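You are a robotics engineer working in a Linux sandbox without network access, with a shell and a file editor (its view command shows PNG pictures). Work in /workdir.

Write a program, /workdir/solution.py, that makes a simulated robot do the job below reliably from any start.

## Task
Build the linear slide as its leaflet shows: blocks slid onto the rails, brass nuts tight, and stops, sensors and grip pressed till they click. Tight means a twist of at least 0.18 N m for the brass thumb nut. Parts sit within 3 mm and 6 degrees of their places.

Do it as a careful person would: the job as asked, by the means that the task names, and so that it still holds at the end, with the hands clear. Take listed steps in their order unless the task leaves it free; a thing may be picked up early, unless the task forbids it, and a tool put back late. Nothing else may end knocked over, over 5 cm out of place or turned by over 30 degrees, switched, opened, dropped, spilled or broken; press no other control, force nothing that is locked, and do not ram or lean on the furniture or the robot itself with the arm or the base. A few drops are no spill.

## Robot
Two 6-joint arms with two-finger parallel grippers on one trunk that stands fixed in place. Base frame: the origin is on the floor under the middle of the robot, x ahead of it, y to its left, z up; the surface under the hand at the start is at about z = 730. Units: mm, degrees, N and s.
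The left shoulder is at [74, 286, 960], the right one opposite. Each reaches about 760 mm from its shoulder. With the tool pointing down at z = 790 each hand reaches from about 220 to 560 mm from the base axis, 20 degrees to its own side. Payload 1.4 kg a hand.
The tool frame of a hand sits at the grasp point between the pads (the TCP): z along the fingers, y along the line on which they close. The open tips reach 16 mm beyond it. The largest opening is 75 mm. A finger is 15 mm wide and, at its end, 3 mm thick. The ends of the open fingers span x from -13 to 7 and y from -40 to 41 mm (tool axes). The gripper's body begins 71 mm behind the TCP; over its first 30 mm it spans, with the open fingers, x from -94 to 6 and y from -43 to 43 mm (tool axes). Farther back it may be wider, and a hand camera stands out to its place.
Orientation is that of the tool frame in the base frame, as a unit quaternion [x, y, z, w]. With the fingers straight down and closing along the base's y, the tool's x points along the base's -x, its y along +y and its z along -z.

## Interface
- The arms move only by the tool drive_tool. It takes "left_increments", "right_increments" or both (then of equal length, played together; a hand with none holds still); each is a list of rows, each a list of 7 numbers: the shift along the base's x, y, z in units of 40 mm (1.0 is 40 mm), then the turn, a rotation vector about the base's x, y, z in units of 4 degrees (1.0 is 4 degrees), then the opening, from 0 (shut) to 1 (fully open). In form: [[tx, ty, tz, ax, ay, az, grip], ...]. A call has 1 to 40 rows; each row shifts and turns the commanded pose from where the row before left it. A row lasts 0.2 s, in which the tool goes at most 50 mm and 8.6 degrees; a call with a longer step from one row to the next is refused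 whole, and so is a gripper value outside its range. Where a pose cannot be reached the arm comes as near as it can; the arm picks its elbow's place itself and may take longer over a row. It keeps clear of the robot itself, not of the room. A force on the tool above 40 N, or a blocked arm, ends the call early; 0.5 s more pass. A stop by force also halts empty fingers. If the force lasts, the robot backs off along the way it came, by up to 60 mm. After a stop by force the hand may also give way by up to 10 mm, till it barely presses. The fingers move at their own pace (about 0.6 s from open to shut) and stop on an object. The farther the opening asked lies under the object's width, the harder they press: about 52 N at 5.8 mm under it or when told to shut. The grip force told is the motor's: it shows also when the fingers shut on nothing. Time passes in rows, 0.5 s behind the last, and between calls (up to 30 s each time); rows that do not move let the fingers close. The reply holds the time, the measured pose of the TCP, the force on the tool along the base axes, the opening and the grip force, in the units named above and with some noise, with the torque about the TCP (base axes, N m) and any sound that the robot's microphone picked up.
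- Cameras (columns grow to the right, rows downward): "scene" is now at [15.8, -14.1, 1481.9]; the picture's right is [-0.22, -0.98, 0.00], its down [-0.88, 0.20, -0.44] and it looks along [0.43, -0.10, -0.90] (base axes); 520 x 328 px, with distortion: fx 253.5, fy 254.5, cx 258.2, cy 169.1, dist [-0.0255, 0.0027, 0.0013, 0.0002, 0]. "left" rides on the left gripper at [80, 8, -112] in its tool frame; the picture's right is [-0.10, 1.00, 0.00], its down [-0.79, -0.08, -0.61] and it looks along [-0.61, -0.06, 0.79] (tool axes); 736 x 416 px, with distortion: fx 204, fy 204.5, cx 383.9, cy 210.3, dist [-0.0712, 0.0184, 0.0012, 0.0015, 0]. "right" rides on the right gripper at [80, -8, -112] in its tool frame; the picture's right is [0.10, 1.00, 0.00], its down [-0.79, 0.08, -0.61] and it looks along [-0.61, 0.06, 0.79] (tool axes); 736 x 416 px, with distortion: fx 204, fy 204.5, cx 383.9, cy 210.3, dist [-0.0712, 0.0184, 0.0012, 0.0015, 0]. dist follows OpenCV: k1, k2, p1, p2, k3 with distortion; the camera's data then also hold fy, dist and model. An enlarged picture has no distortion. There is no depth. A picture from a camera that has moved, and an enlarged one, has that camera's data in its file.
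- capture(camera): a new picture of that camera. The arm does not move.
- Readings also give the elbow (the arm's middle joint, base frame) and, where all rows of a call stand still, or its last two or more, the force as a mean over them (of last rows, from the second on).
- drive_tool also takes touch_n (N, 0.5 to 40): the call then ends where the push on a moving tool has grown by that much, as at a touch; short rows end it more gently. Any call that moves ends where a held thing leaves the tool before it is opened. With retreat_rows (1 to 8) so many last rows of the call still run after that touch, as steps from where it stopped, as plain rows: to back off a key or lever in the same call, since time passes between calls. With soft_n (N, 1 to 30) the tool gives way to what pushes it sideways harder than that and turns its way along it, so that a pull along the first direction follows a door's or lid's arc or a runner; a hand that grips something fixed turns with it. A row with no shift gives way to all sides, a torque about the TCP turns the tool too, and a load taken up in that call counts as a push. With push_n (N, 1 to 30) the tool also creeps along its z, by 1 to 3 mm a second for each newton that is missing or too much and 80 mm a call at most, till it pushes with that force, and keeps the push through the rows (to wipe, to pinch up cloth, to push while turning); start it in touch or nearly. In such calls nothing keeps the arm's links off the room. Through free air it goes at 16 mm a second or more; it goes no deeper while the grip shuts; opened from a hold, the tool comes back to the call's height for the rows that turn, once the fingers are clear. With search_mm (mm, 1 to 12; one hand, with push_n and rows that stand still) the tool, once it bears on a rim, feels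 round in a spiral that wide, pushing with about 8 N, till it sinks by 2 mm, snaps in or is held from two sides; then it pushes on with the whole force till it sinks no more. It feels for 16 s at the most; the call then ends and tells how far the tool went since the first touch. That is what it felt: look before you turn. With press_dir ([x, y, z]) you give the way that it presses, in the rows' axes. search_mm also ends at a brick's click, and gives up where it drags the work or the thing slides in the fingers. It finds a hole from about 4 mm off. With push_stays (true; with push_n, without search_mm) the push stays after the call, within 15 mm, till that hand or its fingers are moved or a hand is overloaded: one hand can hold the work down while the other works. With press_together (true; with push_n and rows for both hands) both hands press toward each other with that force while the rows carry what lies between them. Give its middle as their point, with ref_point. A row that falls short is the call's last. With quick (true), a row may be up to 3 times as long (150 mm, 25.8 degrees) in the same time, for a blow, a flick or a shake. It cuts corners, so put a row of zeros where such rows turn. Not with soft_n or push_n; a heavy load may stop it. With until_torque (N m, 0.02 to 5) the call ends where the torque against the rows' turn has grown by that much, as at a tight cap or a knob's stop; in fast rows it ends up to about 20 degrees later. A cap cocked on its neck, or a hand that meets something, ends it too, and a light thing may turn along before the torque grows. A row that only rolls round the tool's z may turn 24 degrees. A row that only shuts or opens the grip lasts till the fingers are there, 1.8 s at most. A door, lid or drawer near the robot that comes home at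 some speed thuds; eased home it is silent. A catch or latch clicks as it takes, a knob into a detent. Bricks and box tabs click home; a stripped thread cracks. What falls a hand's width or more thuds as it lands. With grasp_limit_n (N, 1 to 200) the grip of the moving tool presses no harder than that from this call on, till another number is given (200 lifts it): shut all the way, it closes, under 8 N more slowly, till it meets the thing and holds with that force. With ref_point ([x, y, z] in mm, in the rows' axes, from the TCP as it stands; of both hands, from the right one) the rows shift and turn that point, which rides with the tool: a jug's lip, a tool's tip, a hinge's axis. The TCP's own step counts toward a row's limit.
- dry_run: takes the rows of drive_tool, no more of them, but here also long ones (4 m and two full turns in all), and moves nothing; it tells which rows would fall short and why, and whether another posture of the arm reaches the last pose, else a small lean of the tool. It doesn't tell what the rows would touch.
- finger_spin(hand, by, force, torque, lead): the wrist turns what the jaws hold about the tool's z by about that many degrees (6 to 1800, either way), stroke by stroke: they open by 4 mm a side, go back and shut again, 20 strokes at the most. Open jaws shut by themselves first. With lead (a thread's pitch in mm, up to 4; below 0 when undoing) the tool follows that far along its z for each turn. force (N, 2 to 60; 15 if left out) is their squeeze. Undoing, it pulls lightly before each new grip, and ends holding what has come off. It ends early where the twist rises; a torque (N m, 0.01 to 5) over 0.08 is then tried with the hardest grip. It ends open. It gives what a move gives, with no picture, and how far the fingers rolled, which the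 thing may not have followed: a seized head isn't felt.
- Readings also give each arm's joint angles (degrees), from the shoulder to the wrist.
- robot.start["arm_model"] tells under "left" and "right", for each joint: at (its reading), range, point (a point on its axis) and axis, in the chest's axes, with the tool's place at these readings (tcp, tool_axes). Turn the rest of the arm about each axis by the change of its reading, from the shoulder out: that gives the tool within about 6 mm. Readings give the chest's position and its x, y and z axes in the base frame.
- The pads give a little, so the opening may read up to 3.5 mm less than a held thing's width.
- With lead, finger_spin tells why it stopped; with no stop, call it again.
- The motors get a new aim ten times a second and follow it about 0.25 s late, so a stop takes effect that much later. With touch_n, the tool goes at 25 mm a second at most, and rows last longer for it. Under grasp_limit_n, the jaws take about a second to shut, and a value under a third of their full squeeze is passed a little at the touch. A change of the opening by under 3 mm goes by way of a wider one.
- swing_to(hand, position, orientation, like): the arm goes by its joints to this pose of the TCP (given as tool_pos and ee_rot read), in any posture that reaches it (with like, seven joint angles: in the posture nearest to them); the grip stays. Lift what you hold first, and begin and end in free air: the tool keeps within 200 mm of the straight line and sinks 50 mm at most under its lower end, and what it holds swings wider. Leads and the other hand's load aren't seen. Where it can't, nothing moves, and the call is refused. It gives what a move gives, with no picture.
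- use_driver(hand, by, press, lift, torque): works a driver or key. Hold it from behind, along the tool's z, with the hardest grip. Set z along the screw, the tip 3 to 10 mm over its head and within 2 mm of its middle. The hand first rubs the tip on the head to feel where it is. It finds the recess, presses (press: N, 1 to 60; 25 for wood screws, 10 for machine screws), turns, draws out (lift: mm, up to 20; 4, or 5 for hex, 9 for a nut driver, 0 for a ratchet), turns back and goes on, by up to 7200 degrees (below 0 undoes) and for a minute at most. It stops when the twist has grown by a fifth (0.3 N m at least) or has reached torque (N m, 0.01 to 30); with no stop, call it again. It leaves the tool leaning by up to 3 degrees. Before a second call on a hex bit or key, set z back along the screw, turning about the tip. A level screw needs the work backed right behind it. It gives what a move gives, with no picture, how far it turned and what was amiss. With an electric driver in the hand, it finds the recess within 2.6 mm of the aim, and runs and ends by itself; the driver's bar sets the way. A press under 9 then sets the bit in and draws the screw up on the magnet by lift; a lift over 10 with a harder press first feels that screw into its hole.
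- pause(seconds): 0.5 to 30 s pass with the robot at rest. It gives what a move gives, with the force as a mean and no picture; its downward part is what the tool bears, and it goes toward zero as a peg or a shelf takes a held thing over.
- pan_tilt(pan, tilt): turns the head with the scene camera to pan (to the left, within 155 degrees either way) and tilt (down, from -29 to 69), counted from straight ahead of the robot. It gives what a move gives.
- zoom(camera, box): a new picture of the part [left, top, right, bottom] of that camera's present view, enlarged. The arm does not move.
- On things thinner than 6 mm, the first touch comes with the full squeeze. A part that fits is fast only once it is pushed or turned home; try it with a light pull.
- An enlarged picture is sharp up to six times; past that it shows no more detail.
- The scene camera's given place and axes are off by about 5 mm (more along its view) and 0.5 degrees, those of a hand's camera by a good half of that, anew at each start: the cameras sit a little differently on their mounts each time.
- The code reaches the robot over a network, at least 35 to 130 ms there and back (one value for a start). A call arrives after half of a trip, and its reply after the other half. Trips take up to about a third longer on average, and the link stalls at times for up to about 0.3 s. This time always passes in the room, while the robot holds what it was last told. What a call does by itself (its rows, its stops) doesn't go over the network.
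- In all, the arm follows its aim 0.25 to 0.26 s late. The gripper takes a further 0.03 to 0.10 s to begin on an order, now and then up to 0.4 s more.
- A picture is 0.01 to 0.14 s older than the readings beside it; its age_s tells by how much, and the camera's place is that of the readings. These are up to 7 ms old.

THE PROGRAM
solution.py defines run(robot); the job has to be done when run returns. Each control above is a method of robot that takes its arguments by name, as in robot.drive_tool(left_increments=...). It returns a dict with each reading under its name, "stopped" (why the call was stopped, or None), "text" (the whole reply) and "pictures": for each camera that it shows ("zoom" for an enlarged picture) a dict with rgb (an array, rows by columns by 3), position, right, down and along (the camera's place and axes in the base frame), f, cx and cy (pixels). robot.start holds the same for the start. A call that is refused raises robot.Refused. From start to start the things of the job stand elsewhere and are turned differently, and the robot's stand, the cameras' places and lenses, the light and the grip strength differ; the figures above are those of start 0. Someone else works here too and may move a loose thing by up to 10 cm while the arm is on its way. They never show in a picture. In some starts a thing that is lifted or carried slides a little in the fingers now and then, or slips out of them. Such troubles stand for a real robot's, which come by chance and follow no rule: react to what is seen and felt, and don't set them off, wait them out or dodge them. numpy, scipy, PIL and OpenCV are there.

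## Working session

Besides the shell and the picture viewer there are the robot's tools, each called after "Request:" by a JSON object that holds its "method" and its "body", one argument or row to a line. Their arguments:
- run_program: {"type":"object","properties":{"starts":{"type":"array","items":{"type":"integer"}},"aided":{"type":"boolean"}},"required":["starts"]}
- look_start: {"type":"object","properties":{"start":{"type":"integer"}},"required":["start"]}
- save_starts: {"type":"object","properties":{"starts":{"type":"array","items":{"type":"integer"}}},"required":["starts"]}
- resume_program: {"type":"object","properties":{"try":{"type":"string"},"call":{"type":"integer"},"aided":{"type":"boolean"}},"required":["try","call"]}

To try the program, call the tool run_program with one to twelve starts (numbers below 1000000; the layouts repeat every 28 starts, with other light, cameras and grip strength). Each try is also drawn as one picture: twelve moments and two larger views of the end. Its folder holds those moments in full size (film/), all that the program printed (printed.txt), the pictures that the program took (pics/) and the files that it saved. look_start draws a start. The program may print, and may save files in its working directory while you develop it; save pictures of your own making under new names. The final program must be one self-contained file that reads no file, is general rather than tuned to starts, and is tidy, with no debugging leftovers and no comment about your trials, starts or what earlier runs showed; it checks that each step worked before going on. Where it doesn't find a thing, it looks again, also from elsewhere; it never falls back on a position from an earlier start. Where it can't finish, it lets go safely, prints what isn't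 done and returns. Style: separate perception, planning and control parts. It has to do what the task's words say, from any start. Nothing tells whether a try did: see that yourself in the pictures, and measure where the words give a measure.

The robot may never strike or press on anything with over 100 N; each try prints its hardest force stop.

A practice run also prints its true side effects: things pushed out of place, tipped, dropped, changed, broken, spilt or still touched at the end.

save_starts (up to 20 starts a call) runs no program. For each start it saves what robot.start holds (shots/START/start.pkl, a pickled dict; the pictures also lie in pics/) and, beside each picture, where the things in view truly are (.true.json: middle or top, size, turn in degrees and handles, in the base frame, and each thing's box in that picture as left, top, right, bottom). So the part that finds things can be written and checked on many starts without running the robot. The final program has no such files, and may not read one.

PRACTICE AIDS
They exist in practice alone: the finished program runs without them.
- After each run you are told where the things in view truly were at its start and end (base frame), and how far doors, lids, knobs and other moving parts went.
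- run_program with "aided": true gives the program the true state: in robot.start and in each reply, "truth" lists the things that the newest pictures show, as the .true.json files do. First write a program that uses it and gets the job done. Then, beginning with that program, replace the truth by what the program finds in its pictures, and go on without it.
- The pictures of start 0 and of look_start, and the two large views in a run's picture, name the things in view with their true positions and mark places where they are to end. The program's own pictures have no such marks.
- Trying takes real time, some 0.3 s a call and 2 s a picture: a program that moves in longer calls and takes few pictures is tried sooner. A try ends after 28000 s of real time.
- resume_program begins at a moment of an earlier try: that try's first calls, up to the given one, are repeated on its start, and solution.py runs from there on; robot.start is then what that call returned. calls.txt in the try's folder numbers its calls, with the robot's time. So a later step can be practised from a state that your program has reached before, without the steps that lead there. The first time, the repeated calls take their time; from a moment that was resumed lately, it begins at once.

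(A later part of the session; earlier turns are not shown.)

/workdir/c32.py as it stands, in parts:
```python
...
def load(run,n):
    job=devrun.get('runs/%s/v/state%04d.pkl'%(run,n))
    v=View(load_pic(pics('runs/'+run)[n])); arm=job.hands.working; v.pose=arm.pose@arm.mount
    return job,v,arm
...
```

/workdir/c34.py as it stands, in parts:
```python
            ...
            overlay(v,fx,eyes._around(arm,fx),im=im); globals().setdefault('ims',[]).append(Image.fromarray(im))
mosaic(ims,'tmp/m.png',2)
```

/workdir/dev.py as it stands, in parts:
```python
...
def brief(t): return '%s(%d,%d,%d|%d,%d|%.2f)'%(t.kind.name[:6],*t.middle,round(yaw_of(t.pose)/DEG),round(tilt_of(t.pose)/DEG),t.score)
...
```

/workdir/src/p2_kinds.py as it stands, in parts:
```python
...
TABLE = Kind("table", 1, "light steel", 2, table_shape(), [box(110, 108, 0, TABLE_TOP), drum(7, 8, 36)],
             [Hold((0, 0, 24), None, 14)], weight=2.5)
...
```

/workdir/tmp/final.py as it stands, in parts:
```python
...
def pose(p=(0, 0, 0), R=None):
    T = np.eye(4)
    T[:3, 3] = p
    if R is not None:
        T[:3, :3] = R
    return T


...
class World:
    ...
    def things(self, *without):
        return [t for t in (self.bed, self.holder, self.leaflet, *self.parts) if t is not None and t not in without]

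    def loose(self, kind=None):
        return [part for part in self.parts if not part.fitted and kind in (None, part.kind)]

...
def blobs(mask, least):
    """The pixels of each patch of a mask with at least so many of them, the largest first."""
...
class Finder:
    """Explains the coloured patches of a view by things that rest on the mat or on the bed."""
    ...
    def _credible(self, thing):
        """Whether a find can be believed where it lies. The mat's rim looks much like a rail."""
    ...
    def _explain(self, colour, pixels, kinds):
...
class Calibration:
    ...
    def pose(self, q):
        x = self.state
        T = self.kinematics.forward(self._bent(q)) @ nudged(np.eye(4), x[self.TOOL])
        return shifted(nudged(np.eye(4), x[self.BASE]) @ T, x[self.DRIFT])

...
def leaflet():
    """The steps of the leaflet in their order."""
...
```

```bash
cd /workdir && ls src; cat src/p6_eyes.py
```

```text
p0_head.py
p1_shapes.py
p2_kinds.py
p3_view.py
p4_find.py
p5_arm.py
p6_eyes.py
p7_plan.py
p8_skills.py
p9_job.py


# ---------------------------------------------------------------------------------------------------
# Perception: looking, listening and keeping the world up to date
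# ---------------------------------------------------------------------------------------------------

def zoom_box(lens, centre, zoom):
    half = np.array([lens.width, lens.height]) / zoom / 2
    centre = np.clip(centre, half, (lens.width, lens.height) - half)
    return [int(v) for v in (*(centre - half), *(centre + half))]


class Ears:
    """Counts the catches that have clicked home and have not popped open again."""

    def __init__(self):
        self.clicks = self.before = 0

    def listen(self, reply):
        sounds = reply["text"].partition("heard:")[2].partition("\n")[0]
        self.clicks += sounds.count("snap") + sounds.count("click") - sounds.count("pop")
        sounds and note("HEARD", sounds)  # dev

    def await_click(self):
        self.before = self.clicks

    @property
    def clicked(self):
        return self.clicks > self.before


class Eyes:
    def __init__(self, robot, world, ears):
        self.robot, self.world, self.ears = robot, world, ears

    def _picture(self, camera, box_=None):
        reply = self.robot.capture(camera=camera) if box_ is None else self.robot.zoom(camera=camera, box=box_)
        self.ears.listen(reply)
        return View(reply["pictures"][camera if box_ is None else "zoom"])

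    def overview(self, pan=0.0, tilt=58.0, zoom=3.8):
        """A sharp view of the whole mat from the head, or None if there is no mat in sight."""
        world = self.world
        self.robot.pan_tilt(pan=pan, tilt=tilt)
        wide = self._picture("scene")
        if world.bed is None:
            world.outline = mat_outline(wide)
        if world.outline is None:
            return None
        pixels = wide.project(world.rim())
        size, margin = np.array([wide.width, wide.height]), 5 + 0.3 * max(map(world.verge, PART_KINDS))
        low, high = np.maximum(pixels.min(0) - (margin, 0), 0), np.minimum(pixels.max(0) + (margin, 4), size)
        half = size / zoom / 2
        centres = [np.linspace(a + h, b - h, max(math.ceil((b - a - 5) / (2 * h - 5)), 1))
                   for a, b, h in zip(low, high, half)]
        tiles = [self._picture("scene", zoom_box(wide, centre, zoom)) for centre in itertools.product(*centres)]
        return stitch(wide, tiles, np.r_[low, high], zoom)

    def survey(self, pan=0.0, tilt=58.0):
        """Finds the loose parts anew from the head. Those that the robot hides are taken to be where they were."""
        world, view = self.world, self.overview(pan, tilt)
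        if view is None or (world.bed is None and not read_layout(view, world)):
            return
        fixed = [world.bed, *world.fitted()]
        fit = locate(view, fixed[:1], fixed[1:], world.bed.middle, slack(6, (0.4, 0.4, 1)))
        if fit.good():
            view.pose = inv(fit.motion) @ view.pose
        hidden = [part for part in world.loose() if part.middle[0] < 235]
        world.parts, world.stale = world.fitted(), False
        world.holder = next(iter(Finder(view, world, world.things(world.holder)).find({HOLDER: 1})), world.holder)
        world.parts += Finder(view, world, world.things()).find({kind: world.missing(kind) for kind in PART_KINDS})
        for part in hidden:
            if world.missing(part.kind) and all(norm(p.middle - part.middle) > 20 for p in world.loose(part.kind)):
                world.parts.append(part)
        self._read_bar(view)
        dump("survey", view, world)  # dev

    def _read_bar(self, view):
        for bar in self.world.loose(BAR):
            if view.inside(view.project(bar.middle)) and bar_reads_forward(view, bar.pose) < 0:
                bar.pose = bar.pose @ pose(R=rot_z(math.pi))

    def look(self, arm, at=None, span=None):
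        """A view from a hand: the whole picture, or one that is span mm high at a point."""
        box_ = None
        if at is not None:
            lens = arm.lens
            lens.pose = arm.pose @ arm.mount
            box_ = zoom_box(lens, lens.project(at), np.clip(lens.height / (span * lens.scale_at(at)), 1.3, 5))
        view = self._picture(arm.hand, box_)
        view.pose = arm.pose @ arm.mount
        return view

    def _around(self, arm, things):
        return [Body(gripper_shape(round(arm.width)), arm.pose, 1.5), TRUNK, *self.world.things(*things)]

    def find_fingers(self, arm):
        """Learns where the camera sits on the hand from how it sees the open fingers."""
        view = self.look(arm, apply(arm.pose, (0, 0, 0)), 75)
        fingers = Body(gripper_shape(round(arm.width, 1)), arm.pose)
        fit = locate(view, [fingers], [], arm.pose[:3, 3], slack((2.5, 2.5, 5), 0.2, view.pose))
        note("fingers", arm.hand, fit.support, fit.count, arm.pose[:3, :3].T @ fit.twist[:3])  # dev
        if fit.good(0.7):
            arm.mount = inv(arm.pose) @ inv(fit.motion) @ view.pose
        return fit.good(0.85)

    def _fit(self, arm, view, things, cov):
        """Fits things to a hand's view: their middle, the arm's rates there, the misfit to expect, and the fit."""
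        about = np.mean([thing.middle for thing in things], 0)
        rates = arm.calibration.rates(arm.q, about)
        depth = np.r_[about - view.pose[:3, 3], 0, 0, 0] * 0.15 / max(thing.kind.size for thing in things)
        expected = rates @ arm.calibration.cov @ rates.T + cov + np.outer(depth, depth)
        return about, rates, expected, locate(view, things, self._around(arm, things), about, expected)

    def observe(self, arm, view, things, own=FIXED, doubt=FIXED, least=0.6):
        """Takes in a good fit of things. The misfit is shared out between the arm, their own slack and a doubt."""
        about, rates, expected, fit = self._fit(arm, view, things, own + doubt)
        note("  see", things[0].kind.name, len(things), "%.2f %d" % (fit.support, fit.count), fit.twist[:3], fit.twist[3:] / DEG, "chi %.0f" % (fit.twist @ np.linalg.solve(expected, fit.twist)))  # dev
        dump("see", view, [Thing(t.kind, fit.motion @ t.pose) for t in things], self._around(arm, things)[1:], arm.pose, arm.width)  # dev
        if not fit.good(least) or fit.twist @ np.linalg.solve(expected, fit.twist) > 80:
            return False
        arm.calibration.learn(rates, expected, -fit.twist, fit.cov)
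        arm.carry_along()
        view.pose = arm.pose @ arm.mount
        if own is not FIXED:
            twist = own @ np.linalg.solve(expected, fit.twist)
            for thing in things:
                thing.pose = motion_about(about, twist) @ thing.pose
        return True

    def screened(self, arm, part):
        """Whether the trunk hides much of a part from a hand's camera."""
        return TRUNK.shape.hides((arm.pose @ arm.mount)[:3, 3], apply(part.pose, part.shape.corners), 3).mean() > 0.3

    def _rethink(self, arm, view, part):
        """Tries the other ways in which a part can lie; tells whether one of them fits the view better."""
        world, around = self.world, self._around(arm, [part])
        seen = None
        if part.kind is RAIL:
            seen = rolled_over(view, world, part, around)
        elif len(part.kind.rests) > 1:
            seen = Finder(view, world, world.things(part), around[:1]).other_way_up(part)
        if seen is not None:
            part.pose = seen
        return seen is not None

    def spot(self, arm, part):
        """Takes a close look at a loose part; False if it is not where it was thought to be."""
        view = self.look(arm, part.middle, 70 + part.kind.size / 2)
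        if self._rethink(arm, view, part):
            raise Trouble(f"the {part.kind.name} lies otherwise than it seemed")
        flat, leaning = slack((3, 3, 0.15), (0.1, 0.1, 4 * bool(part.kind.folds))), slack((3, 3, 1.5), (3, 3, 8))
        tries = [(flat, 0.7), (leaning, 0.66)]
        off = twist_between(settled(part, self.world), part.pose)
        if norm(off[3:]) > 1.5 * DEG or off[2] > 3 or abs(part.pose[2, 2]) < 0.99:
            del tries[0]
        if part.kind.size > 100 and self.world.touched(part, 8):
            tries = [(own, 0.85) for own, _ in tries] + [(slack(5, 8), 0.66)]
        if any(self.observe(arm, view, [part], own, least=least) for own, least in tries):
            return True
        self.world.misses.append(part.middle)
        return False

    def see_bed(self, arm, view):
        """Takes bearings from the bed and what is fixed on it. A poor fit may mean that the bed has been pushed."""
        world, bed, carriage = self.world, self.world.bed.pose, self.world.carriage()
        fixed, doubt = [world.bed] + [part for part in world.fitted() if part not in carriage], slack(0.1, 0.03)
        if self.observe(arm, view, fixed, doubt=doubt, least=0.8):
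            return True
        better = max(self._fit(arm, view, fixed, doubt)[-1].support + 0.12, 0.68)
        if not self.observe(arm, view, fixed, slack((4, 4, 0), (0, 0, 2)), doubt, better):
            return self.observe(arm, view, fixed, doubt=doubt, least=0.55)
        note("BEDMOVE", twist_between(bed, world.bed.pose) * (1, 1, 1, 57, 57, 57))  # dev
        for part in carriage:
            part.pose = world.bed.pose @ inv(bed) @ part.pose
        return True

    def see_slide(self, arm, view):
        """As see_bed, and then sees where the carriage stands."""
        world, seen = self.world, self.see_bed(arm, view)
        for table in world.fitted(TABLE):
            near, far = (slack((play, 0.3, 0.02), (0.01, 0.01, 1), world.bed.pose) for play in (3, 12))
            seen |= (self.observe(arm, view, world.with_rider(table), near, least=0.7)
                     or self.observe(arm, view, world.carriage(), far, least=0.6))
            for block in world.fitted(BLOCK):
                stud = np.sign(apply(inv(table.pose), block.middle)) * (BLOCK_X, RAIL_Y, 0)
                world.run_along(block, apply(inv(world.bed.pose) @ table.pose, stud)[0])
        return seen

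    def see_runners(self, arm, view):
        """As see_slide, and also sees where each block stands whose stud is bare."""
        world, seen = self.world, self.see_slide(arm, view)
        bed, play = world.bed.pose, 0.8 if world.fitted(TABLE) else 3
        for block in world.fitted(BLOCK):
            bare = seen and len(world.with_rider(block)) == 1
            at = self.measure(arm, view, block, slack((play, 0.3, 0.05), 0.1, bed), 4) if bare else None
            if at is not None:
                world.run_along(block, *apply(inv(bed), at[:3, 3])[:2])
        return seen

    def height_of(self, arm, part):
        """How far a part stands above the place on the slide where it should be; None if it is not there."""
        for span in (90 + part.kind.size * 0.6, 260):
            view = self.look(arm, part.middle, span)
            self.see_slide(arm, view)
            play = 1.5 if part.kind in (TABLE, GRIP) else 0.4
            seen = self.measure(arm, view, part, slack((play, play, 2), (1, 1, play * bool(part.kind.folds))))
            if seen is not None:
                note(" seated", part.kind.name, twist_between(part.pose, seen)[:3] @ rot_z(heading_of(arm.pose)), tilt_of(seen) / DEG)  # dev
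                part.pose = shifted(part.pose, twist_between(part.pose, seen)[:3] * (play > 1, play > 1, 0))
                return seen[2, 3] - part.pose[2, 3]
        return None

    def turn_left(self, arm, nut):
        """How far a nut has still to be turned, from the gap under it."""
        view = self.look(arm, nut.middle, 110)
        self.see_slide(arm, view)
        seen = self.measure(arm, view, nut, slack((0.7, 0.4, 1.5), (0.3, 0.3, 0), self.world.bed.pose))
        if seen is None:
            raise Lost(nut, "is not on its stud")
        gap = seen[2, 3] - self.world.ground(nut.middle)
        nut.pose = pose(seen[:3, 3] + max(-gap, 0) * UP, nut.pose[:3, :3])
        note(" gap %.2f" % gap)  # dev
        return gap / PITCH * 2 * math.pi

    def nuts_off(self, arm):
        """How far along the bed each nut, and so each block, stands from its place; a row for each rail."""
        world = self.world
        table, nuts = world.fitted(TABLE)[0], world.fitted(NUT)
        view = self.look(arm, table.middle, 190)
        self.see_slide(arm, view)
        for nut in nuts:
            seen = self.measure(arm, view, nut, slack((0.8, 0.4, 0.2), (0.1, 0.1, 0), world.bed.pose))
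            nut.pose = nut.pose if seen is None else shifted(nut.pose, (seen - nut.pose)[:3, 3] * (1, 1, 0))
        places = apply(inv(world.bed.pose), [nut.middle for nut in nuts])
        offs = np.sort(places[np.argsort(places[:, 1]), 0].reshape(2, 2)) - (-BLOCK_X, BLOCK_X)
        note(" square", offs.ravel(), world.along(table), wrap(yaw_of(inv(world.bed.pose) @ table.pose), math.pi) / DEG)  # dev
        return offs

    def see_holder(self, arm, view):
        holder, cov = self.world.holder, slack((3, 3, 0.15), (0.1, 0.1, 1))
        if not (self.observe(arm, view, [holder], cov) or self.observe(arm, self.look(arm), [holder], cov)):
            self.world.stale = True
            raise Trouble("the holder is not where it was seen")
        view.pose = arm.pose @ arm.mount
        return True

    def measure(self, arm, view, part, cov, likely=math.inf):
        """The pose of a part in a view whose own pose is known, or None. An unlikely shift needs more edges."""
        fit = locate(view, [part], self._around(arm, [part]), part.middle, cov)
        note("  measure", part.kind.name, "%.2f %d" % (fit.support, fit.count), fit.twist[:3], fit.twist[3:] / DEG)  # dev
        dump("measure", view, [Thing(part.kind, fit.motion @ part.pose)], self._around(arm, [part])[1:], arm.pose, arm.width)  # dev
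        return fit.motion @ part.pose if fit.good(0.6, 15 if norm(fit.twist[:3]) < likely else 50) else None

    def orient(self, arm):
        """The first look from a hand, whose pose may be some degrees off."""
        view, world = self.look(arm), self.world
        things = world.things(world.leaflet)
        about = world.bed.middle
        rates = arm.calibration.rates(arm.q, about)
        expected = rates @ arm.calibration.cov @ rates.T
        fits = []
        for roll in (0, -3, 3, -6, 6):
            first = motion_about(view.pose[:3, 3], np.r_[0, 0, 0, view.pose[:3, 2] * roll * DEG])
            fit = locate(view, [thing.moved(first) for thing in things], self._around(arm, things), about, expected)
            fits.append((fit.support, twist_between(pose(about), fit.motion @ first @ pose(about))))
            if fit.support > 0.75:
                break
        support, twist = max(fits, key=lambda pair: pair[0])
        note("orient", arm.hand, [round(f[0], 2) for f in fits], twist[:3], twist[3:] / DEG)  # dev
        if support < 0.5:
            return False
        arm.calibration.learn(rates, expected, -twist, expected * 0.03)
        view.pose = arm.pose @ arm.mount
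        return self.observe(arm, view, things, doubt=slack(2, 0.3), least=0.5)

    def see_held(self, arm, view, loose=1.0):
        """Measures how the held part sits in the fingers."""
        part = arm.held
        about = apply(arm.pose, PINCH)
        cov = slack(np.array([1.5, 0.5, 1.5]) * loose, np.array([0.7, 3, 1.0]) * loose, arm.pose)
        spin = np.r_[0, 0, 0, part.pose[:3, 2]]
        if part.kind.folds == 0:
            cov = cov - 0.99 * np.outer(cov @ spin, cov @ spin) / (spin @ cov @ spin)
        elif part.kind is TABLE or arm.width < 8:
            cov = cov + np.outer(spin, spin) * (3 * DEG) ** 2
        fit = locate_part(view, part, self._around(arm, [part]), about, cov)
        note("  held", part.kind.name, "%.2f %d" % (fit.support, fit.count), fit.twist[:3] @ arm.pose[:3, :3], fit.twist[3:] @ arm.pose[:3, :3] / DEG)  # dev
        dump("held", view, [Thing(part.kind, fit.motion @ part.pose)], self._around(arm, [part])[1:], arm.pose, arm.width)  # dev
        if fit.good(0.62, 15):
            part.pose = fit.motion @ part.pose
            arm.in_hand = inv(arm.pose) @ part.pose
            return True
        return loose < 3 and self.see_held(arm, view, 3.5)

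    def search(self, arm, view):
        """Looks in a hand's view for parts that are missing."""
        world = self.world
        finder = Finder(view, world, world.things(), self._around(arm, [])[:1])
        found = finder.find({kind: world.missing(kind) for kind in PART_KINDS})
        found = [part for part in found
                 if all(norm((twin.middle - part.middle)[:2]) > 14 for twin in world.loose(part.kind))]
        world.parts += found
        for part in found:
            if part.kind is BAR:
                self._read_bar(view)
            elif part.score < 0.85:
                self._rethink(arm, view, part)
        note("search", arm.hand, [brief(t) for t in found])  # dev
```

View /workdir/runs/050_start151/v/survey0542.png

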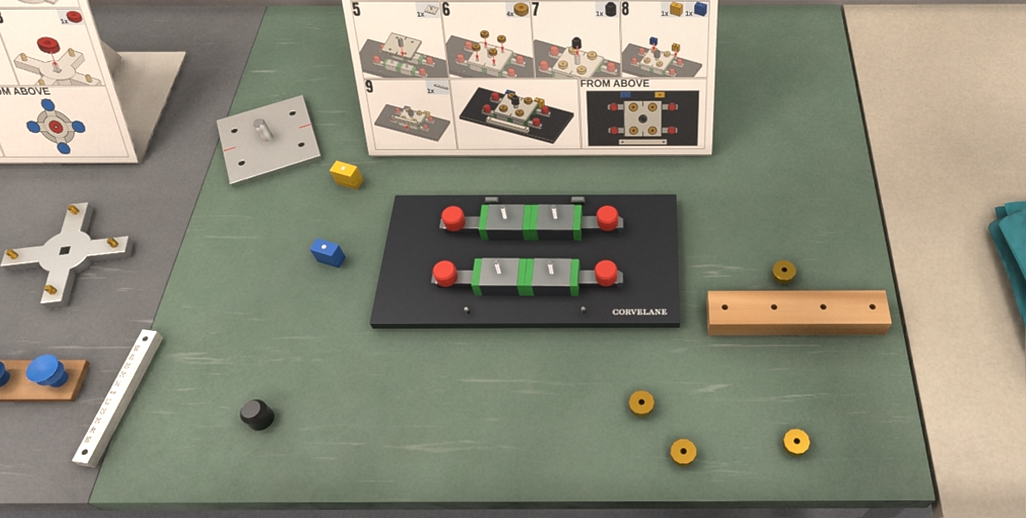

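```bash
cd /workdir && cat src/p4_find.py
```

```text
# ---------------------------------------------------------------------------------------------------
# Perception: finding things
# ---------------------------------------------------------------------------------------------------

MAT_RGB = np.array([92.0, 108.0, 95.0])
ROBOT = Kind("robot", 1, "", 1, Shape().prism(rectangle(325, 890, 792), rectangle(325, 890, 859), UNSEEN, UNSEEN),
             [box(300, 876, 798, 853)] + [drum(49, 840, 1000, 60, a * 300) for a in SIGNS])


class Thing(Body):
    """A thing in the room. A part is fitted once it sits in its place in the slide."""

    def __init__(self, kind, at, score=1.0):
        super().__init__(kind.shape, at)
        self.kind, self.score, self.fitted = kind, score, False

    @property
    def middle(self):
        return apply(self.pose, self.kind.middle)

    @property
    def top(self):
        return apply(self.pose, self.shape.corners)[:, 2].max()

    @property
    def shoulder(self):
        """The height of the top of its main body."""
        return self.middle[2] + self.kind.volumes[0][5]

    @property
    def tottery(self):
        """Whether it stands on a pin, so that the least touch would topple it."""
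        return self.kind is STOP and tilt_of(self.pose) < 0.3 and not self.fitted

    def covers(self, point):
        """Whether a point lies over or under the thing."""
        return self.distance(np.r_[point[:2], self.middle[2]]) < 0

    def gaps(self, tools, balls):
        """For each pose of a tool the least distance of its balls from the thing."""
        return (self.distance(apply_all(tools, balls[:, :3])) - balls[:, 3]).min(1)

    def distance(self, points):
        """Signed distance of points from the thing."""
        local = apply(inv(self.pose), points)
        nearest = np.inf
        for volume in self.kind.volumes:
            beyond = np.abs(local - volume[:3]) - volume[3:6]
            x, y, z = beyond[..., 0], beyond[..., 1], beyond[..., 2]
            flat = np.hypot(np.maximum(x, 0), np.maximum(y, 0)) + np.minimum(np.maximum(x, y), 0) - volume[6]
            nearest = np.minimum(nearest, np.hypot(np.maximum(flat, 0), np.maximum(z, 0))
                                 + np.minimum(np.maximum(flat, z), 0))
        return nearest


TRUNK = Thing(ROBOT, np.eye(4))
TRUNK.blur = 3.0


class World:
    """What is known of the room. It is stale once there is a sign that things have moved."""

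    def __init__(self):
        self.bed = self.holder = self.leaflet = self.outline = None
        self.parts, self.misses, self.sought = [], [], set()
        self.stale = False

    def things(self, *without):
        return [t for t in (self.bed, self.holder, self.leaflet, *self.parts) if t is not None and t not in without]

    def loose(self, kind=None):
        return [part for part in self.parts if not part.fitted and kind in (None, part.kind)]

    def fitted(self, kind=None):
        return [part for part in self.parts if part.fitted and kind in (None, part.kind)]

    def carriage(self):
        return [part for part in self.fitted() if part.kind in (BLOCK, TABLE, NUT, GRIP)]

    def along(self, part):
        """A part's place along the bed."""
        return apply(inv(self.bed.pose), part.middle)[0]

    def with_rider(self, part):
        """A block with its nut, or the table with its grip."""
        riders = self.fitted(NUT if part.kind is BLOCK else GRIP)
        return [part] + [rider for rider in riders if norm((rider.middle - part.middle)[:2]) < 10]

    def run_along(self, block, x, y=None):
        """Notes where on its rail a block stands."""
        y = apply(inv(self.bed.pose), block.middle)[1] if y is None else y
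        spot = apply(self.bed.pose, (x, math.copysign(np.clip(abs(y), RAIL_Y - 0.6, RAIL_Y + 0.6), y), 0))
        for part in self.with_rider(block):
            part.pose = shifted(part.pose, (spot - part.middle) * (1, 1, 0))

    def missing(self, kind):
        return kind.count - sum(thing.kind is kind for thing in self.things())

    def touched(self, part, margin):
        """Whether a part comes within a margin of another thing."""
        return any(thing.gaps(part.pose[None], part.kind.balls)[0] < margin for thing in self.things(part))

    def doubts(self, part):
        """How often a close look has lately failed to make out a part at this one's place."""
        return sum(norm(place - part.middle) < 25 for place in self.misses)

    def rim(self):
        return np.c_[self.outline[:, 0], np.full(len(self.outline), MAT_Z)]

    def on_mat(self, point):
        """How far a point lies within the mat's outline."""
        return cv2.pointPolygonTest(self.outline, (float(point[0]), float(point[1])), True)

    def verge(self, kind):
        """How far beside the mat parts of a kind are looked for. Round ones that have gone missing may have rolled."""
        return 30 if kind not in self.sought else 70 if kind.folds else 180

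    def ground(self, point):
        """The height of the firm, flat surface at a place."""
        level = MAT_Z
        for thing in (self.bed, self.holder, *self.fitted(TABLE)):
            if thing is not None and thing.covers(point):
                level = max(level, thing.shoulder)
        return level


def locate_part(view, part, others, about, cov):
    """As locate. A long part fits fairly well anywhere along itself, so other places along it are tried too."""
    best = locate(view, [part], others, about, cov)
    holes_show = abs(unit(view.pose[:3, 3] - part.middle) @ part.pose[:3, 2]) > 0.3
    for x in (36, -36, 12, -12, 24, -24, 48, -48, 60, -60) if part.kind in (RAIL, BAR) and holes_show else ():
        if 0.4 < best.support < 0.92:
            shift = pose(part.pose[:3, 0] * x)
            fit = locate(view, [part.moved(shift)], others, about, cov)
            fit.motion = fit.motion @ shift
            best = fit if fit.good(best.support + 0.04) else best
    return best


def settled(part, world):
    """The resting pose into which a part that was let go will have tipped."""
    up, rests = part.pose[2, :3], []
    for rest in part.kind.rests:
        spins = [math.atan2(up[1], up[0]) - math.atan2(rest[2, 1], rest[2, 0])] if not part.kind.folds else (0, math.pi)
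        rests += [rot_z(spin) @ rest[2, :3] for spin in spins]
    below = part.pose[:3, :3] @ max(rests, key=lambda rest: rest @ up)
    at = turned(part.pose, unit(np.cross(below, UP)) * math.acos(min(below[2], 1)), part.middle)
    return raised(at, world.ground(part.middle) - apply(at, part.shape.corners)[:, 2].min())


def stitch(wide, tiles, box_, zoom):
    """One large view of a box of a wide view, from enlarged tiles of it."""
    size = (int((box_[2] - box_[0]) * zoom), int((box_[3] - box_[1]) * zoom))
    focal, centre = wide.focal[0] * zoom, (wide.centre - box_[:2]) * zoom
    grid = np.stack(np.meshgrid(np.arange(size[0]), np.arange(size[1])), -1).astype(np.float32)
    rays = np.dstack([(grid - centre) / focal, np.ones(size[::-1])]) * 1000
    coarse = cv2.remap(wide.rgb, wide.pixels(rays).astype(np.float32), None, cv2.INTER_LINEAR).astype(np.float32)
    total, weight = coarse * 1e-3, np.full(size[::-1], 1e-3, np.float32)
    to_rays = np.linalg.inv([[focal, 0, centre[0]], [0, focal, centre[1]], [0, 0, 1]])
    for tile in tiles:
        lens = np.array([[tile.focal[0], 0, tile.centre[0]], [0, tile.focal[1], tile.centre[1]], [0, 0, 1]])
        warp = lens @ tile.told[:3, :3].T @ wide.told[:3, :3] @ to_rays
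        ramps = [np.minimum(np.arange(n), np.arange(n)[::-1]).clip(1, 20) - 1.0 for n in (tile.height, tile.width)]
        image, share = (cv2.warpPerspective(a.astype(np.float32), warp, size, flags=mode | cv2.WARP_INVERSE_MAP)
                        for a, mode in ((tile.rgb, cv2.INTER_CUBIC), (np.outer(*ramps), cv2.INTER_LINEAR)))
        if np.any(share > 0):
            total += image * share[..., None] * np.median(coarse[share > 0] / np.maximum(image[share > 0], 1))
            weight += share
    right, down, along, position = wide.told[:3].T
    return View({"rgb": np.clip(total / weight[..., None], 0, 255), "f": focal, "cx": centre[0], "cy": centre[1],
                 "right": right, "down": down, "along": along, "position": position})


def colour_masks(view):
    """Classes of colour, judged against the green mat so that light and colour cast do not matter."""
    image = cv2.GaussianBlur(view.rgb.astype(np.float32), (0, 0), 0.8) + 2
    r, g, b = np.moveaxis(image, 2, 0)
    greenish = (np.abs(g / np.sqrt(r * b) - 1.18) < 0.085) & (r < 1.42 * b) & (b < 1.42 * r) & (g > 55) & (g < 195)
    if greenish.mean() > 0.02:
        r, g, b = np.moveaxis(image * (MAT_RGB / np.median(image[greenish], 0)).astype(np.float32), 2, 0)
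    level = (r + g + b) / MAT_RGB.sum()
    neutral = (g < 1.05 * b) & (b < 1.45 * r) & (r < 1.15 * g)
    return {"red": (r > 1.55 * g) & (r > 1.55 * b) & (g < 1.45 * b),
            "yellow": (g > 1.45 * b) & (r > 0.95 * g) & (r < 1.55 * g) & (g - b > 1.2 * (r - g)),
            "wood": (r > 1.17 * g) & (r < 1.6 * g) & (g > 1.2 * b) & (g - b < 1.6 * (r - g)),
            "blue": (b > 1.6 * r) & (b > 1.3 * g),
            "green": (g > 1.45 * r) & (g > 1.35 * b),
            "steel": (level > 0.7) & (g < 1.1 * r) & (g < 1.08 * b) & (r < 1.12 * b) & (b < 1.3 * r),
            "light": (r > 1.25 * MAT_RGB[0]) & (g < 1.11 * r) & (r < 1.12 * b),
            "white": r > 1.75 * MAT_RGB[0],
            "dark": (level < 0.72) & (g < 1.06 * b) & (b < 1.45 * r) & (r < 1.3 * g) | (level < 0.4),
            "dim": neutral & (level < 1.0) | (level < 0.6),
            "grey": neutral & (level < 1.45) | (level < 0.6),
            "mat": (g > 1.08 * r) & (g > 1.06 * b) & (g < 1.45 * r) & (level > 0.5)}


def blobs(mask, least):
    """The pixels of each patch of a mask with at least so many of them, the largest first."""
    _, labels, stats, _ = cv2.connectedComponentsWithStats(mask.astype(np.uint8), connectivity=4)
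    for i in np.argsort(-stats[1:, 4]) + 1:
        x, y, w, h, area = stats[i]
        if area >= least:
            yield np.argwhere(labels[y:y + h, x:x + w] == i)[:, ::-1] + (x, y)


def fill(image, pixels, value):
    hull = cv2.convexHull(np.round(np.clip(pixels, -3000, 5000) * 16).astype(np.int32))
    cv2.fillConvexPoly(image, hull, value, shift=4)


def silhouette(view, body):
    image = np.zeros((view.height, view.width), np.uint8)
    for corners, _ in body.shape.patches:
        fill(image, view.project(apply(body.pose, corners)), 1)
    return cv2.dilate(image, np.ones((5, 5))) > 0


def coarse_spots(view):
    """The points of the mat's plane, or points far off, at every sixth pixel."""
    grid = np.stack(np.meshgrid(np.arange(0, view.width, 6), np.arange(0, view.height, 6)), -1) + 2.5
    rays, eye = unit(view.rays(grid)), view.pose[:3, 3]
    return (eye + rays * (MAT_Z - eye[2]) / np.minimum(rays[:, 2:], -0.03)).reshape(*grid.shape[:2], 3)


def hidden_by(view, bodies):
    """Where bodies, which may reach behind the camera, hide the mat."""
    spots = coarse_spots(view)
    hidden = np.zeros(spots.shape[:2], np.uint8)
    for body in bodies:
        back = inv(body.pose)
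        hidden |= body.shape.hides(apply(back, view.pose[:3, 3]), apply(back, spots.reshape(-1, 3)),
                                   body.blur).reshape(hidden.shape)
    return cv2.resize(hidden * 255, None, fx=6, fy=6)[:view.height, :view.width] > 0


def mat_outline(view):
    """The mat's outline on the floor plan, from the large green patches of a view."""
    mask = cv2.morphologyEx(colour_masks(view)["mat"].astype(np.uint8), cv2.MORPH_OPEN, np.ones((5, 5)))
    found = list(blobs(mask, 0.08 * max(mask.sum(), 2000)))
    if not found:
        return None
    spots = view.on_level(np.vstack(found)[::7], MAT_Z)[:, :2]
    under_robot = spots[spots[:, 0] < 215] - (70, 0)
    return cv2.convexHull(np.vstack([spots, under_robot]).astype(np.float32))


def over_mat(view, world, margin):
    """Where a view looks at the mat, at least a margin inside of its outline."""
    spots = coarse_spots(view)
    inside = np.array([[world.on_mat(spot) for spot in row] for row in spots], np.float32)
    return cv2.resize(inside, None, fx=6, fy=6)[:view.height, :view.width] > margin


def find_leaflet(view, world):
    """The leaflet's board, by the line on which the largest white patch over the mat stands."""
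    over, masks = over_mat(view, world, 5), colour_masks(view)
    pale = (view.rgb[..., 2] > 1.3 * np.median(view.rgb[masks["mat"]][:, 2])) & ~masks["mat"]
    for pixels in blobs(pale & over, 0.04 * over.sum()):
        spots = view.on_level(pixels[::3], MAT_Z)[:, :2]
        spots = spots[np.argsort(spots[:, 0])]
        foot = spots[np.unique(np.round(spots[:, 1] / 4), return_index=True)[1]]
        lines = [(a, unit(b - a)) for a, b in zip(foot, foot[25:])]
        near = [np.abs((foot - a) @ (d[1], -d[0])) < 3 for a, d in lines]
        if near and max(n.sum() for n in near) > 45:
            foot = foot[max(near, key=np.sum)]
            along, width = foot[0] - foot[-1], norm(foot[0] - foot[-1]) + 12
            shape = Shape().bulk(rectangle(width, 10, 0, y=2), rectangle(width, 10, 290, y=95))
            kind = Kind("leaflet", 1, "", 1, shape, [box(width, 200, 0, 90, y=100), box(width, 180, 90, 290, y=110)])
            return Thing(kind, flat_pose(*(foot[0] + foot[-1]) / 2, MAT_Z, math.atan2(along[1], along[0])))
    return None


def placed(view, world, kind, rest, yaw, pixel):
    """The resting pose whose middle shows at a pixel."""
    height, level = apply(rest, kind.middle)[2], MAT_Z
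    if kind in PART_KINDS:
        for rise in (47.0, BED_TOP):
            spot = view.on_level([pixel], MAT_Z + rise + height)[0]
            if abs(world.ground(spot) - MAT_Z - rise) < 6:
                level = world.ground(spot)
                break
    if kind is STOP and rest[2, 2] > 0.9 and world.holder is not None:
        hanging = MAT_Z + HOLDER_TOP - PIN_LENGTH
        if world.holder.distance(view.on_level([pixel], hanging + height)[0] - 15 * UP) < 11:
            level = hanging
    spot = view.on_level([pixel], level + height)[0]
    return flat_pose(spot[0], spot[1], level, yaw) @ rest


def rolled_over(view, world, rail, others):
    """The pose of a rail that, seen from close by, clearly lies on another face than was thought; else None."""
    def fitted(at):
        fit = locate(view, [Thing(RAIL, at)], others, rail.middle, slack((4, 4, 5), (2, 2, 4)))
        return fit.count * (fit.support - 0.7), fit, fit.motion @ at

    least, own, _ = fitted(rail.pose)
    if own.support > 0.97:
        return None
    level = -math.atan2(rail.pose[2, 1], rail.pose[2, 2])
    evidence, fit, at = max((fitted(turned(rail.pose, rail.pose[:3, 0] * (level + roll * DEG), rail.middle))
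                             for roll in (0, 74, -74, 90, -90, 180)), key=lambda rival: rival[0])
    if evidence < least + 10 or not fit.good(0.86, 100) or norm(twist_between(rail.pose, at)[3:]) < 22 * DEG:
        return None
    if abs(at[2, 0]) > 0.05:
        return at
    return placed(view, world, RAIL, RAIL.resting(at[:3, :3]), 0, view.project(apply(at, RAIL.middle)))


class Finder:
    """Explains the coloured patches of a view by things that rest on the mat or on the bed."""

    def __init__(self, view, world, known, screens=()):
        self.view, self.world, self.masks = view, world, colour_masks(view)
        over = over_mat(view, world, 0)
        self.masks["light"] &= over | self.masks["white"]
        self.masks["steel"] &= over
        self.others = [TRUNK, *screens]
        self.unknown = hidden_by(view, self.others)
        for mask in self.masks.values():
            mask &= ~self.unknown
        for thing in known:
            if thing is world.leaflet:
                self._blank_out(thing)
            elif thing.in_view(view):
                self._account_for(thing)

    def _blank_out(self, leaflet):
        """Ignores the leaflet's paper, and its coloured pictures but for the strip before which a part may stand."""
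        paper, pictures = (hidden_by(self.view, [Body(leaflet.shape, raised(leaflet.pose, rise))]) for rise in (0, 40))
        for colour, mask in self.masks.items():
            mask &= ~(paper & pictures if colour in ("red", "yellow", "blue", "green", "dark") else paper)
        self.unknown |= paper

    def _account_for(self, thing):
        covered = silhouette(self.view, thing)
        for colour in thing.kind.colours + GRIP.colours:
            self.masks[colour] &= ~covered
        if thing.kind is BED and covered.any():
            covered &= self.view.rgb[..., 1] < 1.5 * np.median(self.view.rgb[covered][:, 1])
        for colour in RAIL.colours:
            self.masks[colour] &= ~covered
        if thing.kind.size < 100:
            self.unknown |= covered
        self.others.append(thing)

    def find(self, wanted):
        """The best things of each kind, up to the numbers wanted. Clear cases are settled before doubtful ones."""
        found = []
        for least, colour in itertools.product((0.84, 0.66), dict.fromkeys(c for k in wanted for c in k.colours)):
            kinds = [kind for kind in wanted if colour in kind.colours]
            if any(sum(thing.kind is kind for thing in found) < wanted[kind] for kind in kinds):
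                found += self._sweep(colour, kinds, least)
        found.sort(key=lambda thing: -thing.score)
        return [thing for kind, count in wanted.items() for thing in [t for t in found if t.kind is kind][:count]]

    def other_way_up(self, part):
        """The pose of a part that, seen from close by, clearly lies otherwise than was thought; else None."""
        view, world, kind = self.view, self.world, part.kind

        def match(at, reach):
            return max((self._match(colour, kind, at, reach) for colour in kind.colours), key=lambda m: m[0])

        def fitted(at, cov):
            """The support of a pose after fitting, the weight of the evidence for it, and that pose."""
            fit = locate(view, [Thing(kind, at)], self.others, apply(at, kind.middle), cov)
            support, at = fit.support * fit.good(0, max(edges / 2, 25)), fit.motion @ at
            agreement = max(match(at, 0)[0], 0) if support > 0.7 else 0
            support > 0.86 and note("  rival", "%.2f %d %.2f" % (support, fit.count, agreement), brief(Thing(kind, at)), level=2)  # dev
            return support, fit.count * (support - 0.7 - 0.04 * (tilt_of(at) > 0.3)) * agreement ** 2, at

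        def best_of(poses, cov):
            shifts = [match(placed(view, world, kind, at, 0, pixel), 0.3)[2] for at in poses]
            fits = [fitted(placed(view, world, kind, at, 0, pixel + shift), cov) for at, shift in zip(poses, shifts)]
            rivals = [fit[1:] for fit in fits if fit[0] > max(own + 0.06, 0.86)]
            return max([(max(evidence, 2), None), *rivals], key=lambda rival: rival[0])[1]

        pixel, resting = view.project(part.middle), slack((2.5, 2.5, 1), (0.5, 0.5, 9))
        edges = edge_samples(view, [part], self.others)[2].sum()
        own, evidence, _ = fitted(part.pose, resting)
        note("  own %.2f %d" % (own, edges), level=1)  # dev
        if own > 0.89:
            return None
        poses = [pose(R=rot_z(yaw)) @ rest for rest in kind.rests for yaw in kind.yaws(rest, 30)]
        found = best_of(poses, resting)
        may_lean = (own < 0.7 and world.doubts(part)) or (max(own, part.score) < 0.85 and world.touched(part, 8))
        if found is None and may_lean:
            tips = [rot(axis * 22 * DEG) for axis in circle(1, 0, count=5)]
            return best_of([kind.resting(tip @ at[:3, :3]) for at in poses for tip in tips], slack((2.5, 2.5, 2), 8))
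        return found

    def _sweep(self, colour, kinds, least):
        """The things with at least this score that explain the patches of one colour."""
        for pixels in itertools.islice(blobs(self.masks[colour], 20), 25):
            for _ in range(4):
                pixels = pixels[self.masks[colour][pixels[:, 1], pixels[:, 0]]]
                thing = self._explain(colour, pixels, kinds) if len(pixels) >= 20 else None
                if thing is None or thing.score < least or not self._credible(thing):
                    break
                self._account_for(thing)
                if self.world.doubts(thing) < 4:
                    yield thing

    def _credible(self, thing):
        """Whether a find can be believed where it lies. The mat's rim looks much like a rail."""
        world, within = self.world, self.world.on_mat(thing.middle)
        if world.leaflet is not None and world.leaflet.distance(thing.middle) < 4:
            return False
        if thing.kind is RAIL and thing.score < 0.88:
            return within > 8
        return within > -(world.verge(thing.kind) if thing.score > 0.76 else 30)

    def _explain(self, colour, pixels, kinds):
        view = self.view
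        pixel = pixels[np.argmin(np.sum((pixels - pixels.mean(0)) ** 2, 1))]
        spot = view.on_level([pixel], MAT_Z + 20)[0]
        area, beside = len(pixels) / view.scale_at(spot) ** 2, -self.world.on_mat(spot)
        things = []
        for kind in kinds:
            if not 1.2 * kind.size < area < 3 * kind.size ** 2 or beside > self.world.verge(kind) + 15:
                continue
            for rest in kind.rests:
                guesses = []
                for yaw in self._yaws(kind, rest, pixels):
                    at = placed(view, self.world, kind, rest, yaw, pixel)
                    score, _, shift = self._match(colour, kind, at, 0.55)
                    guesses.append((score, placed(view, self.world, kind, rest, yaw, pixel + shift)))
                guesses.sort(key=lambda guess: -guess[0])
                things += [Thing(kind, at, score) for score, at in guesses[:2] if score > 0.3]
        floor = max([thing.score for thing in things], default=0) - 0.25
        things = [self._refined(colour, thing) for thing in things if thing.score > floor]
        return max(things, key=lambda thing: thing.score, default=None)

    def _yaws(self, kind, rest, pixels):
        if kind.size < 100:
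            return kind.yaws(rest, 20)
        spots = self.view.on_level(cv2.convexHull(pixels.astype(np.int32)), MAT_Z + 12)[:, :2]
        return cv2.minAreaRect(spots.astype(np.float32))[2] * DEG + kind.yaws(rest, 90)

    def _match(self, colour, kind, at, reach):
        """Agreement of a kind's colour pattern with the view, its share in sight, and its best shift in pixels."""
        view, middle = self.view, apply(at, kind.middle)
        size = kind.size * view.scale_at(middle)
        shrink = min(1.5, (50 if kind.size < 100 else 130) / size)
        half, pad = int(0.75 * size * shrink) + 5, int(reach * size * shrink)
        centre, to_camera = view.project(middle), inv(view.pose) @ at
        patches = [(apply(to_camera, corners), tint) for corners, tint in kind.shape.patches]
        paint = np.zeros((2 * half + 1,) * 2, np.uint8)
        for local, tint in sorted(patches, key=lambda patch: (patch[1] != 0, -norm(patch[0].mean(0)))):
            fill(paint, (view.pixels(local) - centre) * shrink + half, tint + 2)
        sure = cv2.erode((paint == 3).astype(np.float32), np.ones((3, 3)))
        ring = cv2.dilate((paint > 0).astype(np.float32), np.ones((7, 7))) * (paint == 0)
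        other = cv2.erode((paint == 1).astype(np.float32), np.ones((2, 2)))
        pattern = (sure / (sure.sum() + 1) - 0.6 * ring / (ring.sum() + 1) - 0.4 * other / (other.sum() + 25))
        window = np.array([[shrink, 0, half + pad - centre[0] * shrink], [0, shrink, half + pad - centre[1] * shrink]])
        x, y = np.clip(centre - (half + pad) / shrink - 2, 0, (view.width - 2, view.height - 2)).astype(int)
        crop = np.s_[y:y + int(2 * (half + pad) / shrink) + 6, x:x + int(2 * (half + pad) / shrink) + 6]
        window[:, 2] += (x * shrink, y * shrink)
        signs = np.where(self.masks[colour][crop], 1, self.unknown[crop] - 1.0).astype(np.float32)
        signs = cv2.warpAffine(signs, window, (2 * (half + pad) + 1,) * 2)
        _, score, _, (x, y) = cv2.minMaxLoc(cv2.matchTemplate(signs, pattern, cv2.TM_CCORR))
        known = signs[y:y + len(paint), x:x + len(paint)] != 0
        weight = max(np.abs(pattern)[known].sum(), 0.6 * np.abs(pattern).sum())
        return score / weight, sure[known].sum() / (sure.sum() + 1), np.array([x - pad, y - pad]) / shrink

    def _refined(self, colour, guess):
        kind, upright = guess.kind, tilt_of(guess.pose) < 0.1
        cov = slack((1.5 + kind.size / 60,) * 2 + (0,), (0, 0, 9 if kind.size < 100 else 2))
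        fit = locate_part(self.view, guess, self.others, guess.middle, cov)
        if kind in (RAIL, BAR, TABLE) and fit.support < 0.93 and self.world.touched(guess, 8):
            # It may lie across the things that it is close to.
            depth = np.r_[unit(guess.middle - self.view.pose[:3, 3]) * 15, 0, 0, 0]
            cov = cov + slack(0, (6, 6, 0)) + np.outer(depth, depth)
            screens = [other for other in self.others if other not in self.world.things()]
            propped = locate_part(self.view, guess, screens, guess.middle, cov)
            lowest = apply(propped.motion @ guess.pose, kind.shape.corners)[:, 2].min() - MAT_Z
            fit = propped if propped.support > fit.support + 0.06 and -4 < lowest < 60 else fit
        at = fit.motion @ guess.pose
        agreement, share, _ = self._match(colour, kind, at, 0)
        doubt = 0 if upright else {STOP: 0.0, GRIP: 0.2}.get(kind, 0.06)
        return Thing(kind, at, (agreement + fit.support) / 2 - doubt - max(0.65 - share, 0))


def bar_reads_forward(view, at):
    """Above 0 if the scale bar's figures, its darkest marks, lie on the side of its -y."""
    across = np.arange(-5.5, 5.6, 0.5)
    grid = np.stack(np.meshgrid(np.arange(-52, 52, 0.5), across, [14.0]), -1)[:, :, 0]
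    face = cv2.remap(view.rgb, view.project(apply(at, grid)).astype(np.float32), None, cv2.INTER_LINEAR).mean(2)
    darkness = np.percentile(face, 90, axis=1) - np.percentile(face, 15, axis=1)
    return -float(darkness @ np.sign(across) / (darkness.sum() + 1e-6))


def read_layout(view, world):
    """Finds the bed and the leaflet. The view's pose is corrected so that the bed lies flat and the trunk in place."""
    rim = view.project(world.rim())
    world.leaflet = find_leaflet(view, world)
    beds = Finder(view, world, world.things()).find({BED: 1})
    if not beds:
        return False
    ways = [Thing(BED, beds[0].pose @ pose(R=rot_z(yaw))) for yaw in (0, math.pi)]
    fits = [locate(view, [bed], [], bed.middle, slack((4, 3, 7), (0.5, 0.5, 1))) for bed in ways]
    bed, fit = max(zip(ways, fits), key=lambda pair: pair[1].support)
    seen = fit.motion @ bed.pose
    flat = flat_pose(seen[0, 3], seen[1, 3], MAT_Z, yaw_of(seen))
    view.pose = flat @ inv(seen) @ view.pose
    trunk = locate(view, [TRUNK], [], TRUNK.middle, slack((8, 0, 0), (0, 0, 0.7)))
    back = inv(trunk.motion) if trunk.good(0.75, 150) else np.eye(4)
    world.bed, view.pose = Thing(BED, back @ flat), back @ view.pose
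    world.outline = view.on_level(rim, MAT_Z)[:, None, :2].astype(np.float32)
    world.leaflet = find_leaflet(view, world)
    return True
```

```bash
cd /workdir && cat P; sed -n 1,60p dev.py; grep -n "TABLE = \|RAIL = \|BAR = " -A4 src/p2_kinds.py | head -50; cat > c35.py <<'E'
import pickle,sys,numpy as np,cv2
from dev import *
import dev
f=sys.argv[1] if len(sys.argv)>1 else 'runs/050_start151/v/0542_survey.pkl'
view,world=dev.load(f) if hasattr(dev,'load') else pickle.load(open(f,'rb'))
print([brief(p) for p in world.loose()])
F=Finder(view,world,world.things())
print(TABLE.colours, 'leaflet',world.leaflet.pose[:3,3],world.leaflet.kind.volumes)
ims=[view.rgb[60:260,150:450]]
for c in ('steel','light','white','mat'):
    ims.append(np.repeat(F.masks[c][60:260,150:450,None],3,2).astype(np.uint8)*255)
ims.append(np.repeat(F.unknown[60:260,150:450,None],3,2).astype(np.uint8)*255)
cv2.imwrite('tmp/m.png',np.vstack([np.hstack(ims[:3]),np.hstack(ims[3:])])[...,::-1])
for c in TABLE.colours:
    for px in list(blobs(F.masks[c],20))[:5]:
        t=F._explain(c,px,[TABLE])
        print(c,len(px),px.mean(0),t and brief(t),t and F._credible(t))
E
./P c35.py
```

```text
#!/bin/bash
OMP_NUM_THREADS=1 PYTHONPATH=$PYTHONPATH:/workdir exec python "$@"
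import json,pickle,sys,glob,os,time
from PIL import Image
for f in sorted(glob.glob('/workdir/src/p*.py')): exec(compile(open(f).read(),f,'exec'))
np.set_printoptions(precision=2,suppress=True,linewidth=170)
def load_pic(png):
    d=json.load(open(png[:-4]+'.json')); d['rgb']=np.array(Image.open(png).convert('RGB')); return d
def save(im,name='m'): Image.fromarray(im).save(f'/workdir/tmp/{name}.png')
def overlay(v,bodies,others=(),k=1,im=None,col=(255,0,255),sp=4):
    if im is None: im=cv2.resize(v.rgb,None,fx=k,fy=k,interpolation=cv2.INTER_CUBIC)
    p,t,w=edge_samples(v,bodies,others,sp)
    for x,y in (v.project(p)+.5)*k-.5: cv2.circle(im,(int(round(x)),int(round(y))),0 if k==1 else 1,col,-1)
    return im
def brief(t): return '%s(%d,%d,%d|%d,%d|%.2f)'%(t.kind.name[:6],*t.middle,round(yaw_of(t.pose)/DEG),round(tilt_of(t.pose)/DEG),t.score)
def note(*a,level=0): print(*a)
def dump(*a): pass
World.misses=[];World.stale=False
World.sought=set()
160:RAIL = Kind("rail", 2, "light steel", 2, rail_shape(), [box(206, 16, 0, RAIL_HEIGHT)],
161-            [Hold((x, y, z), axis, width, (x / 30) ** 2) for x in (0, -20, 20, -40, 40, -65, 65)
162-             for y, z, axis, width in ((0, 11, "y", 16), (5.5, 7, "z", 14), (0, 0, "y", 12))],
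163-            [ON_SIDE, ON_HEAD], weight=3.0)
164-BLOCK = Kind("block", 4, "green", 2, block_shape(), [box(56, 34, 0, BLOCK_HEIGHT), drum(3, 22, 42)],
--
169:TABLE = Kind("table", 1, "light steel", 2, table_shape(), [box(110, 108, 0, TABLE_TOP), drum(7, 8, 36)],
170-             [Hold((0, 0, 24), None, 14)], weight=2.5)
171-NUT = Kind("nut", 4, "yellow", 0, nut_shape(), [drum(13, 0, 15)],
172-           [Hold((0, 0, 11.5), "y", 25.5), Hold((0, 0, 7.5), "y", 25.5, 1)], [ON_END, ON_HEAD, rot_y(41.3 * DEG)])
173-GRIP = Kind("grip", 1, "grey dim dark", 0, grip_shape(), [drum(13, 0, 26)],
--
179:BAR = Kind("scale bar", 1, "light steel", 1, bar_shape(), [box(144, 16, 0, 14)],
180-           [Hold((x, 0, 11), "y", 16, (x / 40) ** 2) for x in (0, -22, 22, -45, 45)])
181-PART_KINDS = (TABLE, RAIL, BAR, BLOCK, STOP, YELLOW, NUT, BLUE, GRIP)
182-
183-FULL_OPENING = 75.0Traceback (most recent call last):
  File "/workdir/c35.py", line 5, in <module>
    view,world=dev.load(f) if hasattr(dev,'load') else pickle.load(open(f,'rb'))
                                                       ~~~~~~~~~~~^^^^^^^^^^^^^^
_pickle.UnpicklingError: A load persistent id instruction was encountered, but no persistent_load function was specified.
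```

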